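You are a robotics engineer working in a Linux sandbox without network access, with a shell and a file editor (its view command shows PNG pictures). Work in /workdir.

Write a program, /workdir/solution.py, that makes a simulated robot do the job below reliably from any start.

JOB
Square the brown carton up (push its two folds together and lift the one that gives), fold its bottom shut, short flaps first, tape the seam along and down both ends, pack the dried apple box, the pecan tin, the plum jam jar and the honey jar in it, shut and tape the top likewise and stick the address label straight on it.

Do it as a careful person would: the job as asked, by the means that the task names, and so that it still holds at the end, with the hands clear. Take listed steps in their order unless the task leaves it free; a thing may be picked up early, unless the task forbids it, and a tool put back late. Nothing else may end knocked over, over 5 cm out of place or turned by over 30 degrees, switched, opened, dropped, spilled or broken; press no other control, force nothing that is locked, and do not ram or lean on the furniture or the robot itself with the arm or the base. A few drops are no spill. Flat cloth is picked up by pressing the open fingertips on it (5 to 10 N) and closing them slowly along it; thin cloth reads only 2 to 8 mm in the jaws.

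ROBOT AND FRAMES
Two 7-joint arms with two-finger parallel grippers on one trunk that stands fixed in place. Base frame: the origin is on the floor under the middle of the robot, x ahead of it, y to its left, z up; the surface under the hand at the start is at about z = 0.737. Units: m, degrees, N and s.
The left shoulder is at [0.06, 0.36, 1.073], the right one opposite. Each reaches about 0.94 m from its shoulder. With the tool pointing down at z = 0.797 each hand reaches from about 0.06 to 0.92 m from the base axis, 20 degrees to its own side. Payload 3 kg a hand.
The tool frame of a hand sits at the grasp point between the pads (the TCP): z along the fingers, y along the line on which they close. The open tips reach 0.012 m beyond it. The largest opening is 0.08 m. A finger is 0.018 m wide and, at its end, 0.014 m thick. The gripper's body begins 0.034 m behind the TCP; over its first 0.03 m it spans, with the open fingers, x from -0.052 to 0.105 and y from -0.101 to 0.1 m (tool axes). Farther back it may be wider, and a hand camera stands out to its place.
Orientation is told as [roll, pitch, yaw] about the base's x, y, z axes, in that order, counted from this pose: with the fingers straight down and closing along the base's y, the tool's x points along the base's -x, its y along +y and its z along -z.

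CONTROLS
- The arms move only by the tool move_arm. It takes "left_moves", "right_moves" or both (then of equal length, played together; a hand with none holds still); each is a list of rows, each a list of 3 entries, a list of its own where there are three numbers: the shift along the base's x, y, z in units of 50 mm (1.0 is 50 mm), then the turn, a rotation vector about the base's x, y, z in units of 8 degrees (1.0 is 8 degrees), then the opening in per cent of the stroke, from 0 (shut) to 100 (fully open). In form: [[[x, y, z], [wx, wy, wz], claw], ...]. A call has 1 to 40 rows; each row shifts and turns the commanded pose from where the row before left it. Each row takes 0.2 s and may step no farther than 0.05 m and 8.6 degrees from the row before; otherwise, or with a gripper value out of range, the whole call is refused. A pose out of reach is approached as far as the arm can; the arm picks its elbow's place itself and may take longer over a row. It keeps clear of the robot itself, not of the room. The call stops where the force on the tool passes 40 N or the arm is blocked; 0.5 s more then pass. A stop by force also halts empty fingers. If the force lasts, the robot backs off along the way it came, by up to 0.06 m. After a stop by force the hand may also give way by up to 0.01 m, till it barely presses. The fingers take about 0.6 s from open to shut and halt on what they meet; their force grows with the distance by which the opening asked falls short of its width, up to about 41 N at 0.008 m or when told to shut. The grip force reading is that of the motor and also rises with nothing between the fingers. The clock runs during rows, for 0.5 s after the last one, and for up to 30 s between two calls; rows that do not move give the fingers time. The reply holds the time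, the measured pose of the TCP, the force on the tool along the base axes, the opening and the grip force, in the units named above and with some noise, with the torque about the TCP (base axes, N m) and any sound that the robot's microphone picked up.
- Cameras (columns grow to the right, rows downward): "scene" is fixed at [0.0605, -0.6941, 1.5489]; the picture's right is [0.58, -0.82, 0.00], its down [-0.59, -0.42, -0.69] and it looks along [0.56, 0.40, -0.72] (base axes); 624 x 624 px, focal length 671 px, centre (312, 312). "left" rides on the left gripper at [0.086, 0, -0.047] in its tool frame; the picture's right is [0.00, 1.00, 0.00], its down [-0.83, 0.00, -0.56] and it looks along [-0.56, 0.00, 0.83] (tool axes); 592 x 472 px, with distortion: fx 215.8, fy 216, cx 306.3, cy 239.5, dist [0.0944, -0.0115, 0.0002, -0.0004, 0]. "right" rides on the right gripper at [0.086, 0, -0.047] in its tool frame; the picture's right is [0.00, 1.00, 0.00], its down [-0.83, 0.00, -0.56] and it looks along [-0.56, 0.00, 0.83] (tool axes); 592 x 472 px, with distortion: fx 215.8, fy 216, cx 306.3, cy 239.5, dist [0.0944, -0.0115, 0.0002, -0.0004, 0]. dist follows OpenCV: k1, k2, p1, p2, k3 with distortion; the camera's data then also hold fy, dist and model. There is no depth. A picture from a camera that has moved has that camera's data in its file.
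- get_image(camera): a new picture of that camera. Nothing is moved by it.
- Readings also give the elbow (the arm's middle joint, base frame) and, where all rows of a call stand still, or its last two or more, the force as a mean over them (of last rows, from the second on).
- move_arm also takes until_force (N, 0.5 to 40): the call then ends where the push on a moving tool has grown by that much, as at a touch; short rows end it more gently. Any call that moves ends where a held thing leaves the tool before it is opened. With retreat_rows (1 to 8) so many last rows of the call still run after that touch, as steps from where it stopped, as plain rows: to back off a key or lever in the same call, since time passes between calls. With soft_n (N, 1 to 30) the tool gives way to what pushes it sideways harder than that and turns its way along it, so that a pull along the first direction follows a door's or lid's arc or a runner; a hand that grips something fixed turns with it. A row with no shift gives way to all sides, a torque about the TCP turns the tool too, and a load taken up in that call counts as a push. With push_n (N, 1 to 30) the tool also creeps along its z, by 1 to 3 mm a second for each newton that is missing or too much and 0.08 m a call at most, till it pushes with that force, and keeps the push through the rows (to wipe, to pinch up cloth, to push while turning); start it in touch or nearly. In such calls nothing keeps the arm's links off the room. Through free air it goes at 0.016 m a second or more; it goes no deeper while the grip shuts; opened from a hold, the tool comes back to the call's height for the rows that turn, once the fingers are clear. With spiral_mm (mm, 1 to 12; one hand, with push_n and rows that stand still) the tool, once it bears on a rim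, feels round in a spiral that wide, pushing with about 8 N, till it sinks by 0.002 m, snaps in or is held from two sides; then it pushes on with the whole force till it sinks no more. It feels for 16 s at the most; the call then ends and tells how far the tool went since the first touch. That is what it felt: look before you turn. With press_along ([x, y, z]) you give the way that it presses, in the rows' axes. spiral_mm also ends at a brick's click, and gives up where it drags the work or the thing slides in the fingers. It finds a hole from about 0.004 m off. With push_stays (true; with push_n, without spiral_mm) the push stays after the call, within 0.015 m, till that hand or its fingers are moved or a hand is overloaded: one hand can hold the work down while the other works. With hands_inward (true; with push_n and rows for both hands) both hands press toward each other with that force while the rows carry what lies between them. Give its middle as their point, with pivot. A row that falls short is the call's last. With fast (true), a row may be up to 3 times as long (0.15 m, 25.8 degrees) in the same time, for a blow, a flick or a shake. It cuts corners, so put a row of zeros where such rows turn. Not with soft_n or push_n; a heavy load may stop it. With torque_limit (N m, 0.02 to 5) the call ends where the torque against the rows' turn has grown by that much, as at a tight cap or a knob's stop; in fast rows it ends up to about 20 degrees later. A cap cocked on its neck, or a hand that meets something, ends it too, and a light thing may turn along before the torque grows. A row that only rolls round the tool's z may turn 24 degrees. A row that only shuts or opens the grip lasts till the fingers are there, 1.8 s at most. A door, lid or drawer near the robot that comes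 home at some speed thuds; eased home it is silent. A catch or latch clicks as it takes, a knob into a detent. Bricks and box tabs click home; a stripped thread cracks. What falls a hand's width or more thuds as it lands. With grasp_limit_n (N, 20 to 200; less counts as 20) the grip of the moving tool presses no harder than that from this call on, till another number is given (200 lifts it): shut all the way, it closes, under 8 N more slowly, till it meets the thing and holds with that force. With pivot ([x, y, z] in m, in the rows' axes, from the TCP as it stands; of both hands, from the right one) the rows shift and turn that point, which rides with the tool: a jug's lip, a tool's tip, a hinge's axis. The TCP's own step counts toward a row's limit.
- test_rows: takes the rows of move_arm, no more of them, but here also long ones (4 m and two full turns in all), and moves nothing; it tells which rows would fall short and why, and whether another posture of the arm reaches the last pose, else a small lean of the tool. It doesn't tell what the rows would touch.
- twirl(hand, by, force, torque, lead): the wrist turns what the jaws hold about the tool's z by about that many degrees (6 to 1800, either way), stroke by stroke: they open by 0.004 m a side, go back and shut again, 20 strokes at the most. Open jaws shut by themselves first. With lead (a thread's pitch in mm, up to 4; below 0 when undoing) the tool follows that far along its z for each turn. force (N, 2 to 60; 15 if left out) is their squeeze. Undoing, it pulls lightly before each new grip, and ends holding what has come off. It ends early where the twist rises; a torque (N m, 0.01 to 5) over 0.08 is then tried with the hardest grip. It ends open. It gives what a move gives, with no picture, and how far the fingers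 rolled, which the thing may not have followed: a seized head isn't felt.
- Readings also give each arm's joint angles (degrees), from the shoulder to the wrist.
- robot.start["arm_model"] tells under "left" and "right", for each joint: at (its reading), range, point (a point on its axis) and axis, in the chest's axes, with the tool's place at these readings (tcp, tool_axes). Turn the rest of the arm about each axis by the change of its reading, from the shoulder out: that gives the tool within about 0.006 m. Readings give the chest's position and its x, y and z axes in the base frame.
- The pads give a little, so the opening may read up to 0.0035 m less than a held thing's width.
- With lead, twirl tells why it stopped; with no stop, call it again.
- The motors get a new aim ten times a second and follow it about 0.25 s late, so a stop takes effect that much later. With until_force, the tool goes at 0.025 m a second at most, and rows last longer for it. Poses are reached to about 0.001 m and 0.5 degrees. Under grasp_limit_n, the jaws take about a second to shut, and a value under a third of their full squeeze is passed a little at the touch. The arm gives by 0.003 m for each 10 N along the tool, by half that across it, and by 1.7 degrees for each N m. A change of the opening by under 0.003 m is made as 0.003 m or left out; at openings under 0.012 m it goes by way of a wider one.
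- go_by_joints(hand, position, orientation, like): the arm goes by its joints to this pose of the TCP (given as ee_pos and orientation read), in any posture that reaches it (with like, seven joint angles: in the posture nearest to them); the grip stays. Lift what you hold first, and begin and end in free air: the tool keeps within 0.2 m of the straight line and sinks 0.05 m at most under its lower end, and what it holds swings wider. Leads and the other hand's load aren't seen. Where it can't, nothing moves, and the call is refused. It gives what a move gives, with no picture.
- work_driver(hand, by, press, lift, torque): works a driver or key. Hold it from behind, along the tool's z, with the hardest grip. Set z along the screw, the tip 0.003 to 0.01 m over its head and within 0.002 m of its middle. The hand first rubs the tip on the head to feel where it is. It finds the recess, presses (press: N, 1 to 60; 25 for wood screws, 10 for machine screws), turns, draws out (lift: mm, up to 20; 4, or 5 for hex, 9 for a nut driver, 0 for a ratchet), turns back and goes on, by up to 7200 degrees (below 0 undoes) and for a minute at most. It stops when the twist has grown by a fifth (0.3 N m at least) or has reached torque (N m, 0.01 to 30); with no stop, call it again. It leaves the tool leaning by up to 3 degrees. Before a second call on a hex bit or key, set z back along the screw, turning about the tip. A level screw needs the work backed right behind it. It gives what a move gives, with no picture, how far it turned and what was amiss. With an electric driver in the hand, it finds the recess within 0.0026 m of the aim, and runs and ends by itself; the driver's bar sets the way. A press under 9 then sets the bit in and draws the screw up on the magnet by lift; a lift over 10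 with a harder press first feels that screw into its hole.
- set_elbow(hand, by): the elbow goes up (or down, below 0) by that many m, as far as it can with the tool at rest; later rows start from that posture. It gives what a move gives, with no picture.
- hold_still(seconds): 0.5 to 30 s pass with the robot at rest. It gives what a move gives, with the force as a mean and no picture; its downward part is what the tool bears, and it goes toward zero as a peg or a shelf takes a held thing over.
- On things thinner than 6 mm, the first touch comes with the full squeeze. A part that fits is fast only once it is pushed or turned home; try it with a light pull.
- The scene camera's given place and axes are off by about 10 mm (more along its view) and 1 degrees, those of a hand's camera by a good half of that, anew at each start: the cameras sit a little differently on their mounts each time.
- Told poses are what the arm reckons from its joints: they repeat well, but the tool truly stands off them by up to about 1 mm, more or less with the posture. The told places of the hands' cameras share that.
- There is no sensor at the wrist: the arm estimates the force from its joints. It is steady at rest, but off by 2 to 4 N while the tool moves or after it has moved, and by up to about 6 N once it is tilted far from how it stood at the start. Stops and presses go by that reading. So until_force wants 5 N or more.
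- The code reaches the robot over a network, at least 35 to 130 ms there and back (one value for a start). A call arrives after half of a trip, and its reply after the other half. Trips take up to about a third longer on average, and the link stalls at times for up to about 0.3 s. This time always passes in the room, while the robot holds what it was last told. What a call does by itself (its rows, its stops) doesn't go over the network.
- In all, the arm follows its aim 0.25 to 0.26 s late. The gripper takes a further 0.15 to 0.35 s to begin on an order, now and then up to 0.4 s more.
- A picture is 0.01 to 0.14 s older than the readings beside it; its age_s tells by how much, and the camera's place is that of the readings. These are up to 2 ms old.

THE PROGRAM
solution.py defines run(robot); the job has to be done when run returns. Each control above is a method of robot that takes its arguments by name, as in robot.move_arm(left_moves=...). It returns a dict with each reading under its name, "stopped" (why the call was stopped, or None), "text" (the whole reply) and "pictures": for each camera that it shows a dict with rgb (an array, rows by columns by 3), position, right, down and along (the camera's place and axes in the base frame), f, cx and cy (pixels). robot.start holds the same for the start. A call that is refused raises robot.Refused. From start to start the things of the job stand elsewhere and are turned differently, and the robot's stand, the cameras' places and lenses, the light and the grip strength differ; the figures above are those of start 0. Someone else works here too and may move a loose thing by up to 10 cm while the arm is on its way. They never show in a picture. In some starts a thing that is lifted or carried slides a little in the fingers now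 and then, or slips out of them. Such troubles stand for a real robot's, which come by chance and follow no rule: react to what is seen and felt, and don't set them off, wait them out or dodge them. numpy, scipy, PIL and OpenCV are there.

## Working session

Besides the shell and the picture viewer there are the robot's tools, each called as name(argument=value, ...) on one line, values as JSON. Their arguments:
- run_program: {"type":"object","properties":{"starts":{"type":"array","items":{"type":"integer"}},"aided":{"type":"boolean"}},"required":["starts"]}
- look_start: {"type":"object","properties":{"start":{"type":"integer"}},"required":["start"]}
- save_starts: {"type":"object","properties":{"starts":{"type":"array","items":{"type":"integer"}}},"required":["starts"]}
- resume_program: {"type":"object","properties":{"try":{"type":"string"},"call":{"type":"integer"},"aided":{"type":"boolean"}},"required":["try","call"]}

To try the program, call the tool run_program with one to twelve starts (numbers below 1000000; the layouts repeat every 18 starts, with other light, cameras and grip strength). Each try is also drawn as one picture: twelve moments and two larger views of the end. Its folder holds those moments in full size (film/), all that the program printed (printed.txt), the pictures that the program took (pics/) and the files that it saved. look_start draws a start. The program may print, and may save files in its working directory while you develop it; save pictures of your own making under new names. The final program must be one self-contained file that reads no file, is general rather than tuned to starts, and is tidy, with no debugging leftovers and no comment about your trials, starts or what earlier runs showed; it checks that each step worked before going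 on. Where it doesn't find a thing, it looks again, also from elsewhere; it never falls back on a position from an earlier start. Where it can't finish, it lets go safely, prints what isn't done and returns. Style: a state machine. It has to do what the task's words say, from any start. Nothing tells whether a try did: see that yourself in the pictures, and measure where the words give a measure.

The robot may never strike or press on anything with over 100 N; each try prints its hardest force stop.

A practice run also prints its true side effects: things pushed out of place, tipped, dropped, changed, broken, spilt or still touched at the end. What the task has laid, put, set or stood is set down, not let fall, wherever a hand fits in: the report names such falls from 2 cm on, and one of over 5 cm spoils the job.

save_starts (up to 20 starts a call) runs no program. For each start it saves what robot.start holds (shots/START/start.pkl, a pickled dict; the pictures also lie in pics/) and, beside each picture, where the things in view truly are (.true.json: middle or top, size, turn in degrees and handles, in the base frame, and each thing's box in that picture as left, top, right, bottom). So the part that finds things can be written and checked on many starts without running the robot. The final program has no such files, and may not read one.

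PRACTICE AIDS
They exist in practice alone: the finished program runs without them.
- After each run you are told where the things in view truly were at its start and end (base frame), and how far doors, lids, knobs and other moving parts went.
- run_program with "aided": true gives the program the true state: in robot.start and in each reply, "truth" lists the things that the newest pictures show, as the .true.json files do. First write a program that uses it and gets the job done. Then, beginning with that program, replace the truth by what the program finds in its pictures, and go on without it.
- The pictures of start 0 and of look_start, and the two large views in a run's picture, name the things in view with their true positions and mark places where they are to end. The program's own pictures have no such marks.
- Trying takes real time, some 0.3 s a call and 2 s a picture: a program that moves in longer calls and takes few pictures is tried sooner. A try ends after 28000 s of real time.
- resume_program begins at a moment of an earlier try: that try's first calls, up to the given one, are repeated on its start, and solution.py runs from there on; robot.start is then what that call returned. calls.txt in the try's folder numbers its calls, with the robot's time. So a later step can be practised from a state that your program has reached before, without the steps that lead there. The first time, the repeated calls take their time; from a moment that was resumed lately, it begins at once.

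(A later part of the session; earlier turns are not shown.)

```bash
cd /workdir && ls && wc -l src/* exp/* tools/*
```

```text
data
exp
pics
runs
shots
solution.py
src
start0
tools
view
   83 src/a_base.py
   59 src/b_shapes.py
   40 src/base0.py
  264 src/c_vision.py
   99 src/dev.py
   34 exp/e1.py
   25 exp/e10.py
   16 exp/e11.py
   35 exp/e12.py
   27 exp/e13.py
   15 exp/e14.py
   27 exp/e15.py
   39 exp/e16.py
   33 exp/e17.py
   50 exp/e18.py
   10 exp/e19.py
   23 exp/e2.py
    5 exp/e20.py
   26 exp/e21.py
   26 exp/e22.py
   85 exp/e23.py
   43 exp/e24.py
   14 exp/e25.py
   52 exp/e26.py
   19 exp/e27.py
   25 exp/e28.py
   23 exp/e3.py
   26 exp/e30.py
   29 exp/e4.py
   32 exp/e5.py
   24 exp/e6.py
   21 exp/e7.py
   17 exp/e8.py
   32 exp/e9.py
   31 tools/cam.py
    2 tools/last.sh
   24 tools/lib.py
   13 tools/mont.py
    2 tools/show.sh
    7 tools/truth.py
 1457 total
```

```bash
cd /workdir && cat src/a_base.py src/b_shapes.py src/c_vision.py
```

```text
"""Erect, pack, tape and label a brown carton with two arms.

The job is a state machine (class Job). Things are found with the two hand cameras
by fitting simple solid models to their outlines; the cameras' mounts are first
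calibrated on the flat carton. Units: metres, degrees, newtons.
"""
import itertools

import cv2
import numpy as np
from scipy.optimize import least_squares
from scipy.spatial.transform import Rotation

# --------------------------------------------------------------------------- geometry

X, Y, Z = np.eye(3)
DOWN = np.diag([-1.0, 1.0, -1.0])
HANDS = ("left", "right")
SIDE = {"left": 1, "right": -1}


def vec(*values):
    return np.array(values, float)


def unit(v):
    return np.asarray(v, float) / np.linalg.norm(v)


def norm(v):
    return float(np.linalg.norm(v))


def cos(degrees):
    return np.cos(np.radians(degrees))


def sin(degrees):
    return np.sin(np.radians(degrees))


def heading(yaw):
    return vec(cos(yaw), sin(yaw), 0)


def bearing(v):
    return float(np.degrees(np.arctan2(v[1], v[0])))


def wrap(degrees, period=360):
    return (degrees + period / 2) % period - period / 2


def rot(axis, degrees):
    x, y, z = unit(axis)
    k = np.array([[0, -z, y], [z, 0, -x], [-y, x, 0]])
    return np.eye(3) + sin(degrees) * k + (1 - cos(degrees)) * k @ k


def rotvec(matrix):
    return Rotation.from_matrix(matrix).as_rotvec(degrees=True)


def matrix(rotation_vector):
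    return cv2.Rodrigues(np.radians(rotation_vector))[0]


def tool(z, x):
    """Tool axes with the fingers along z and the camera's side as near x as it can be."""
    z = unit(z)
    x = unit(x - z * (z @ x))
    return np.array([x, np.cross(z, x), z]).T


def leaning(toward, degrees):
    """The direction that leans from straight down toward a level direction."""
    return toward * sin(degrees) - Z * cos(degrees)


class Trouble(Exception):
    """A step could not be done."""


# --------------------------------------------------------------------------- solid models
# A solid is a list of convex parts, each an array of two rings of corners.

LENGTH, WIDTH, BOARD, FLAP = 0.24, 0.17, 0.004, 0.0865
LONG_WALL, SHORT_WALL = 0.101, 0.093
LONG_SLOT, SHORT_SLOT = 0.001, 0.004


def slab(corner, a, b, c):
    ring = np.array([corner, corner + a, corner + a + b, corner + b])
    return np.array([ring, ring + c])


def block(length, width, height, x=0.0, y=0.0, z=0.0):
    return slab(vec(x - length / 2, y - width / 2, z), X * length, Y * width, Z * height)


def drum(radius, height, x=0.0, y=0.0, z=0.0):
    turn = np.arange(0, 360, 18)
    ring = np.stack([x + radius * cos(turn), y + radius * sin(turn), z + 0 * turn], 1)
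    return np.array([ring, ring + Z * height])


def resting(solid, axes=np.eye(3)):
    """The solid turned by axes and shifted so that it rests on z = 0."""
    solid = [part @ axes.T for part in solid]
    lowest = min(part[..., 2].min() for part in solid)
    return [part - Z * lowest for part in solid]


def placed(solid, pose, height):
    """The solid at pose = (x, y, yaw) on a level at that height."""
    axes = rot(Z, pose[2])
    return [part @ axes.T + vec(pose[0], pose[1], height) for part in solid]


def carton(shear=90, lower=(0, 0, 0, 0), upper=(0, 0, 0, 0)):
    """The carton with its seam along x. Flap angles go right, far, left, near; 90 is shut."""
    long_side, short_side = X * LENGTH, heading(shear) * WIDTH
    corner = -(long_side + short_side) / 2
    solid = []
    for i, side in enumerate((long_side, short_side, -long_side, -short_side)):
        height, slot = (SHORT_WALL, SHORT_SLOT) if i % 2 else (LONG_WALL, LONG_SLOT)
        along = unit(side)
        out = vec(along[1], -along[0], 0)
        solid.append(slab(corner - Z * height / 2, side, Z * height, out * BOARD))
        for end, angle in ((-Z, lower[i]), (Z, upper[i])):
            face = out * cos(angle) + end * sin(angle)
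            hinge = corner + along * slot + end * height / 2 + (out - face) * BOARD / 2
            reach = (end * cos(angle) - out * sin(angle)) * FLAP
            solid.append(slab(hinge, side - 2 * slot * along, reach, face * BOARD))
        corner = corner + side
    return solid


def lying_carton(shear):
    return resting(carton(shear), rot(X, 90))


# --------------------------------------------------------------------------- pictures

CAMERA_AT = vec(0.086, 0, -0.047)
CAMERA_AXES = np.array([[0, 1, 0], [-0.828, 0, -0.561], [-0.561, 0, 0.828]]).T
TABLE_HUE, CARD_HUE = vec(-0.25, 0.07), vec(0.19, -0.51)


def hues(rgb):
    """Log red/green and log blue/green: the colour without its brightness."""
    level = np.log(rgb + 4.0)
    return level[..., ::2] - level[..., 1:2]


class Camera:
    """What is learnt about one hand camera: its mount's error and its colour cast."""

    def __init__(self):
        self.mount = np.zeros(6)
        self.gain = np.ones(3, np.float32)
        self.table_hue = None

    def balance(self, rgb, valid):
        """Take the colour cast from a picture that is mostly table and card."""
        hue = hues(cv2.blur(rgb, (5, 5)))[valid & (rgb.mean(2) > 70)]
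        found = []
        for usual in (TABLE_HUE, CARD_HUE):
            near = hue[np.linalg.norm(hue - usual, axis=1) < 0.28]
            if len(near) < 500:
                raise Trouble("the table and the carton are not in view")
            count, a, b = np.histogram2d(*near.T, bins=28)
            i, j = np.unravel_index(cv2.GaussianBlur(count, (0, 0), 1).argmax(), count.shape)
            found.append(np.median(near[np.linalg.norm(near - (a[i], b[j]), axis=1) < 0.08], 0))
        cast = (found[0] - TABLE_HUE + found[1] - CARD_HUE) / 2
        self.gain = np.exp(-np.float32([cast[0], 0, cast[1]]))
        self.table_hue = found[0] - cast


class View:
    """One undistorted picture of a hand camera, sorted into colours."""

    def __init__(self, camera, picture, hand_pose, opening):
        self.camera = camera
        self.told_place = np.array(picture["position"], float)
        told = np.array([picture[k] for k in ("right", "down", "along")], float).T
        self.told_axes = Rotation.from_matrix(told).as_matrix()
        self.focal = vec(picture["f"], picture.get("fy", picture["f"]))
        self.centre = vec(picture["cx"], picture["cy"])
        lens = np.array([[self.focal[0], 0, self.centre[0]], [0, self.focal[1], self.centre[1]], [0, 0, 1]])
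        raw = np.asarray(picture["rgb"], np.float32)
        self.size = raw.shape[1::-1]
        maps = cv2.initUndistortRectifyMap(lens, vec(*picture.get("dist", [0] * 5)), None, lens, self.size, cv2.CV_32F)
        rgb = np.clip(cv2.remap(raw, *maps, cv2.INTER_CUBIC), 0, 255)
        framed = cv2.erode(cv2.remap(np.ones(raw.shape[:2], np.uint8), *maps, cv2.INTER_NEAREST), np.ones((5, 5)))
        self.valid = (framed > 0) & ~self.cover(self.fingers(hand_pose, opening))
        if camera.table_hue is None:
            camera.balance(rgb, self.valid)
        self.rgb = rgb * camera.gain
        self.colours = self.sort_colours()

    @staticmethod
    def fingers(hand_pose, opening):
        place, axes = hand_pose
        parts = []
        for s in (1, -1):
            rings = [[(x, s * (opening / 2 + y), z) for x in (-0.016, 0.016) for y in (-0.006, thick)]
                     for z, thick in ((0.019, 0.021), (-0.05, 0.04))]
            parts.append(np.array(rings) @ axes.T + place)
        return parts

    def sort_colours(self):
        smooth = cv2.GaussianBlur(self.rgb, (0, 0), 0.8)
        a, b = np.moveaxis(hues(smooth), 2, 0)
        light = smooth.mean(2)
        off_table = np.hypot(a - self.camera.table_hue[0], b - self.camera.table_hue[1])
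        plain = self.valid & ((off_table < 0.06) | (np.hypot(a - CARD_HUE[0], b - CARD_HUE[1]) < 0.1))
        level = np.percentile(light[plain], 70) if plain.sum() > 2000 else 135.0
        white = (np.hypot(a, b) < 0.2) & (light > min(1.2 * level, 205))
        colours = {
            "table": (off_table < 0.17) & (light > 0.3 * level) & (light < 1.45 * level) & ~white,
            "card": (a > 0.03) & (a < 0.42) & (b < -0.27) & (b > -0.95) & (light > 0.15 * level),
            "orange": (a > 0.22) & (a < 0.85) & (b < -0.8),
            "yellow": (a > -0.12) & (a < 0.32) & (b < -0.7) & (smooth[..., 0] > 1.15 * level),
            "red": (a > 0.6) & (b > -0.45) & (smooth[..., 0] > 0.6 * level),
            "green": (a < -0.3) & (b < -0.45) & (light > 0.2 * level),
            "blue": (a < -0.4) & (b > 0.33) & (smooth[..., 2] > 0.5 * level),
            "white": white,
            "dark": light < 0.45 * level,
        }
        return {name: mask & self.valid for name, mask in colours.items()}

    def mask(self, names):
        """Pixels of any of the named colours; 'not' before them gives all others."""
        words = names.split()
        hit = np.any([self.colours[w] for w in words if w != "not"], axis=0)
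        return self.valid & ~hit if words[0] == "not" else hit

    def pose(self):
        mount = self.camera.mount
        return self.told_place + self.told_axes @ mount[:3], self.told_axes @ matrix(mount[3:])

    def project(self, points):
        place, axes = self.pose()
        local = (points - place) @ axes
        return local[..., :2] / np.maximum(local[..., 2:], 0.01) * self.focal + self.centre

    def ground(self, pixels, height):
        """Where the rays through these pixels meet the level at that height."""
        place, axes = self.pose()
        flat = (np.asarray(pixels, float) - self.centre) / self.focal
        rays = np.concatenate([flat, np.ones_like(flat[..., :1])], -1) @ axes.T
        return place + rays * (height - place[2]) / np.minimum(rays[..., 2:], -0.05)

    def cover(self, solid):
        """The pixels that the solid would cover."""
        image = np.zeros(self.size[::-1], np.uint8)
        for part in solid:
            corners = np.round(16 * self.project(part.reshape(-1, 3))).astype(np.int32)
            cv2.fillConvexPoly(image, cv2.convexHull(corners), 1, shift=4)
        return image > 0

    def lookup(self, image, pixels):
        """The image's values at these pixels, zero outside it."""
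        x, y = np.moveaxis(np.rint(pixels).astype(np.int32), -1, 0)
        inside = (x >= 0) & (y >= 0) & (x < self.size[0]) & (y < self.size[1])
        return image[y * inside, x * inside] * inside


# --------------------------------------------------------------------------- model fitting

def corners_of(solid):
    return np.concatenate([part.reshape(-1, 3) for part in solid])


def outline(view, solid, spacing=5.0):
    """Points of the solid's outline: (corner, corner, share) each, their pixels and outward normals."""
    first, second, start = [], [], 0
    for part in solid:
        k = part.shape[1]
        ring = np.arange(k) + start
        first += [ring, ring + k, ring]
        second += [np.roll(ring, -1), np.roll(ring, -1) + k, ring + k]
        start += 2 * k
    first, second = np.concatenate(first), np.concatenate(second)
    corners = corners_of(solid)
    flat = view.project(corners)
    run = flat[second] - flat[first]
    length = np.linalg.norm(run, axis=1)
    count = np.clip(np.round(length / spacing), 0, 60).astype(int)
    edge = np.repeat(np.arange(len(count)), count)
    share = ((np.arange(len(edge)) - np.repeat(np.cumsum(count) - count, count) + 0.5) / count[edge])[:, None]
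    pixels = view.project(corners[first[edge]] * (1 - share) + corners[second[edge]] * share)
    normals = run[edge, ::-1] * (1, -1) / length[edge, None]
    free = np.ones((2, len(edge)), bool)
    probes = np.array([pixels + 0.05 * normals, pixels - 0.05 * normals])
    for part in solid:
        hull = cv2.convexHull(view.project(part.reshape(-1, 3)).astype(np.float32))[:, 0].astype(float)
        inward = (np.roll(hull, -1, 0) - hull)[:, ::-1] * (-1, 1)
        free &= ~(probes @ inward.T > (hull * inward).sum(1)).all(2)
    normals *= np.where(free[0], 1, -1)[:, None]
    cover = view.cover(solid)
    keep = (free[0] ^ free[1]) & view.lookup(view.valid & ~cover, pixels + 4 * normals)
    keep &= view.lookup(view.valid & cover, pixels - 4 * normals)
    return (first[edge][keep], second[edge][keep], share[keep]), pixels[keep], normals[keep]


def find_edges(view, pixels, normals, inner, outer, reach):
    """How far along each normal the inner colours give way to the outer ones (nan: nowhere)."""
    if not len(pixels):
        return np.zeros(0)
    steps = np.arange(-reach - 5, reach + 6)
    lines = pixels[:, None] + steps[None, :, None] * normals[:, None]
    is_in, is_out = (view.lookup(view.mask(names), lines).astype(float) for names in (inner, outer))
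    at = np.arange(5, len(steps) - 5)
    score = sum(is_in[:, at - k] for k in range(1, 5)) * sum(is_out[:, at + k] for k in range(1, 5)) / 16
    best = (score - 0.2 * (steps[at] / reach) ** 2).argmax(1)
    rows = np.arange(len(pixels))
    near = lines[rows[:, None], best[:, None] + np.arange(1, 10)].astype(np.float32)
    profile = cv2.remap(view.rgb, near[..., 0], near[..., 1], cv2.INTER_LINEAR)
    inside, outside = profile[:, :2].mean(1), profile[:, -2:].mean(1)
    grey = outside / (np.linalg.norm(outside, axis=1, keepdims=True) + 1e-6)
    change = inside - outside
    change -= 0.85 * grey * (change * grey).sum(1, keepdims=True)
    drop = np.maximum(-np.diff((profile * change[:, None]).sum(2)), 0) ** 2
    fine = (drop * (np.arange(8) - 3.5)).sum(1) / (drop.sum(1) + 1e-6)
    return np.where(score[rows, best] >= 0.5, steps[at][best] + fine, np.nan)


def fit(views, model, guess, slack, inner, outer="table", reaches=(10, 5, 3)):
    """Adjust the numbers of a model, each within about its slack, to the outlines in the views.

    Returns them and the share of the outline that was found where the model has it.
    """
    guess, slack = np.array(guess, float), np.array(slack, float)
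    shift = np.zeros(len(guess))
    for reach in reaches:
        solid = model(guess + shift * slack)
        marks, total = [], 0
        for view in views:
            (i, j, share), pixels, normals = outline(view, solid)
            offset = find_edges(view, pixels, normals, inner, outer, reach)
            ok = np.isfinite(offset)
            total += len(ok)
            marks.append((view, i[ok], j[ok], share[ok], normals[ok], (pixels * normals).sum(1)[ok] + offset[ok]))

        def misses(s):
            corners = corners_of(model(guess + s * slack))
            return np.concatenate([(v.project(corners[i] * (1 - t) + corners[j] * t) * n).sum(1) - seen
                                   for v, i, j, t, n, seen in marks])

        here = misses(shift)
        slope = np.array([(misses(shift + 0.01 * e) - here) / 0.01 for e in np.eye(len(shift))]).T
        for scale in np.geomspace(reach / 2, max(0.6, reach / 6), 6):
            weighted = slope.T / (1 + (here / scale) ** 2)
            shift -= np.linalg.solve(weighted @ slope + 2 * np.eye(len(shift)), weighted @ here + 2 * shift)
            here = misses(shift)
    fit.debug = here  #DEV
    return guess + shift * slack, (np.abs(here) < 1.5).sum() / max(total, 20)


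def scores(views, probes, poses, height):
    """How well each pose (x, y, yaw) puts the probes (points, colours, weight) on their colours."""
    total = np.zeros(len(poses))
    c, s = cos(poses[:, 2:]), sin(poses[:, 2:])
    for points, names, weight in probes:
        x, y, z = np.asarray(points, float).reshape(-1, 3).T
        world = np.stack([poses[:, :1] + c * x - s * y, poses[:, 1:2] + s * x + c * y, height + z + 0 * c], -1)
        hits = seen = 0
        for view in views:
            code = view.lookup(view.valid + view.mask(names).astype(np.uint8), view.project(world))
            hits, seen = hits + (code > 1).sum(1), seen + (code > 0).sum(1)
        total += weight * hits / np.maximum(seen, 0.7 * len(x))
    return total


def grid(*axes):
    return np.stack(np.meshgrid(*axes, indexing="ij"), -1).reshape(-1, len(axes)).astype(float)


def span(middle, half, step):
    return middle + np.arange(-round(half / step), round(half / step) + 1) * step


def search(views, probes, poses, height):
    score = scores(views, probes, poses, height)
    return poses[score.argmax()], score.max()


def frame(length, width, z, count=5):
    """Points round a rectangle."""
    along, across = np.linspace(-1, 1, count) * 0.8, (-1, 1)
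    return np.vstack([grid(along, across, [0]), grid(across, along, [0])]) * (length / 2, width / 2, 0) + Z * z


def blobs(view, names, height, least):
    """The places, on that level, of patches of these colours that are at least so large (square metres)."""
    mask = cv2.morphologyEx(view.mask(names).astype(np.uint8), cv2.MORPH_CLOSE, np.ones((5, 5)))
    found = []
    for contour in cv2.findContours(mask, cv2.RETR_EXTERNAL, cv2.CHAIN_APPROX_SIMPLE)[0]:
        m = cv2.moments(cv2.convexHull(view.ground(contour[:, 0], height)[:, :2].astype(np.float32)))
        if m["m00"] > least:
            found.append(vec(m["m10"], m["m01"]) / m["m00"])
    return found
```

```bash
cd /workdir && cat src/dev.py
```

```text
import numpy as np, cv2, json, pickle, os
from scipy.spatial.transform import Rotation as Rot
np.set_printoptions(precision=4, suppress=True, linewidth=200)
DOWN = np.diag([-1.0, 1.0, -1.0])
X,Y,Z = np.eye(3)
def rot(a, deg):
    a = np.asarray(a, float)
    return Rot.from_rotvec(a/np.linalg.norm(a)*np.radians(deg)).as_matrix()
def rpy2R(o): return Rot.from_euler('xyz', o, degrees=True).as_matrix() @ DOWN
def R2rpy(R): return Rot.from_matrix(R @ DOWN).as_euler('xyz', degrees=True)
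def V(*a): return np.array(a, float)
def unit(v): return np.array(v,float)/np.linalg.norm(v)
def cosd(a): return np.cos(np.radians(a))
def sind(a): return np.sin(np.radians(a))
def tool(z, x):
    z=unit(z); x=unit(x-z*(z@x)); return np.array([x,np.cross(z,x),z]).T
def angle(A,B): return np.degrees(Rot.from_matrix(A@B.T).magnitude())
CAM = V(0.086,0,-0.047)
CAMR = np.array([[0,1,0],[-0.828,0,-0.561],[-0.561,0,0.828]]).T
def look_pose(c, target, down_hint):
    a = unit(np.array(target,float)-c)
    d = np.array(down_hint,float); d = unit(d-a*(a@d))
    R = Rot.from_matrix(np.array([np.cross(d,a),d,a]).T @ CAMR.T).as_matrix()
    return np.array(c)-R@CAM, R
def log(*a):
    with open('log.txt','a') as f: print(*a,file=f)
H=('left','right')
class Bot:
    def __init__(s, robot):
        s.r = robot; s.last = robot.start; s.n=0; s.T={}
        s.claw = {h: min(100, robot.start[h+'_grip_width']/0.08*100) if robot.start[h+'_gripper_force']<8 else 0 for h in H}
        s.take(robot.start); s.n=0
    def take(s,r):
        s.last={**s.last,**r}; s.n+=1
        tr=r.get('truth') or []
        if isinstance(tr,dict): tr=tr['things']
        s.fresh={t['name']:t for t in tr}; s.T.update(s.fresh)
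        return r
    def pos(s, h): return np.array(s.last[h+'_ee_pos'])
    def R(s, h): return rpy2R(s.last[h+'_orientation'])
    def F(s, h): return np.array(s.last[h+'_force'])
    def state(s,h):
        l=s.last
        f=lambda v,k=1,d=0: ','.join('%.*f'%(d,x*k) for x in v)
        return f"{h[0].upper()} {f(l[h+'_ee_pos'],1000)} o{f(l[h+'_orientation'])} F{f(l[h+'_force'],1,1)} w{l[h+'_grip_width']*1000:.1f}"+(f" M{f(l[h+'_moment'],1,2)}" if s.moments else '')
    moments=False
    def angles(s):
        return ' '.join(''.join(w[0] for w in n.split()[2:])+'=%d'%t['now'] for n,t in sorted(s.fresh.items()) if 'now' in t and 'carton' in n and abs(t['now'])>=1 and 'back wall' not in n)
    def thing(s,n):
        t=s.fresh.get(n)
        return f"{n.split()[-1]}:{t['centre']} y{t['yaw']:.0f} t{t['tilt']}" if t else ''
    aim={}
    def path(s, step=0.04, turn=7.5, claw=None, tag='', rel=False, **kw):
        P={h:kw.pop(h) for h in H if h in kw}
        P={h:([v] if isinstance(v,tuple) else list(v)) for h,v in P.items()}
        if claw is not None:
            for h in P: s.claw[h]=claw[h] if isinstance(claw,dict) else claw
        cur={h:(s.aim[h] if rel else (s.pos(h),s.R(h))) for h in P}; seq=[]; org=dict(cur)
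        for k in range(max(len(v) for v in P.values())):
            nx={h:P[h][min(k,len(P[h])-1)] for h in P}
            nx={h:(cur[h][0] if v[0] is None else np.array(v[0],float),cur[h][1] if v[1] is None else v[1]) for h,v in nx.items()}
            n=int(max([1]+[np.ceil(np.linalg.norm(nx[h][0]-cur[h][0])/step-1e-6) for h in P]+[np.ceil(angle(nx[h][1],cur[h][1])/turn-1e-6) for h in P]))
            for i in range(1,n+1):
                seq.append({h:(cur[h][0]+(nx[h][0]-cur[h][0])*i/n, Rot.from_rotvec(Rot.from_matrix(nx[h][1]@cur[h][1].T).as_rotvec()*i/n).as_matrix()@cur[h][1]) for h in P})
            cur=nx
        for a in range(0,len(seq),40):
            rows={}
            for h in P:
                p,R=org[h] if a==0 else seq[a-1][h]; rr=[]
                for q in seq[a:a+40]:
                    dp=(q[h][0]-p); dr=Rot.from_matrix(q[h][1]@R.T).as_rotvec()
                    dp*=min(1,0.0495/(np.linalg.norm(dp)+1e-9)); dr*=min(1,np.radians(8.5)/(np.linalg.norm(dr)+1e-9))
                    rr.append([(dp/0.05).tolist(),(np.degrees(dr)/8).tolist(),float(s.claw[h])]); p=p+dp; R=Rot.from_rotvec(dr).as_matrix()@R
                rows[h+'_moves']=rr
            s.take(s.r.move_arm(**rows,**kw))
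            if s.last['stopped']: break
        s.aim.update(cur); s.report(tag,P,cur)
        return s.last
    def report(s,tag,hands,cur=None):
        extra=[l for l in s.last['text'].split('\n') if not l.startswith(('left_','right_','chest','t:')) and 'joints allow' not in l and ' so far' not in l]
        log(f"#{s.n} {tag}",' | '.join(s.state(h)+((' e%.0f/%.0f'%(1000*np.linalg.norm(cur[h][0]-s.pos(h)),angle(cur[h][1],s.R(h)))) if cur else '') for h in hands),' '.join(extra)[:250],*([s.angles()]+[s.thing(n) for n in s.watch] if s.verbose else []))
    verbose=False
    def move(s,h,p=None,R=None,**kw): return s.path(**{h:(p,R)},**kw)
    def grip(s,claw,*hands,**kw):
        for h in hands: s.claw[h]=claw
        s.take(s.r.move_arm(**{h+'_moves':[[[0,0,0],[0,0,0],claw]]*2 for h in hands},**kw)); s.report('grip',hands)
    def still(s,t,*hands):
        s.take(s.r.hold_still(seconds=t)); s.report('still',hands)
    def pic(s,c='scene',tag=''):
        r=s.take(s.r.get_image(camera=c)); log(f"#{s.n} pic {c} {tag}",s.angles(),*[s.thing(n) for n in s.watch]); return r['pictures'][c]
    watch=['brown carton']
    def joints(s,h): return s.last[h+'_joint angles']
def carton(b):
    T=b.fresh; g=lambda n:V(*T['brown carton'+n]['centre'])
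    if 'brown carton left wall' in T and 'brown carton right wall' in T:
        l,r=g(' left wall'),g(' right wall'); c=(l+r)/2; u=unit(r-l)
    else:
        t=T['brown carton inside']; c=V(*t['top']); u=V(cosd(t['yaw']),sind(t['yaw']),0)
    c[2]=0; log('carton',c,np.degrees(np.arctan2(u[1],u[0])).round(1)); return c,u
```

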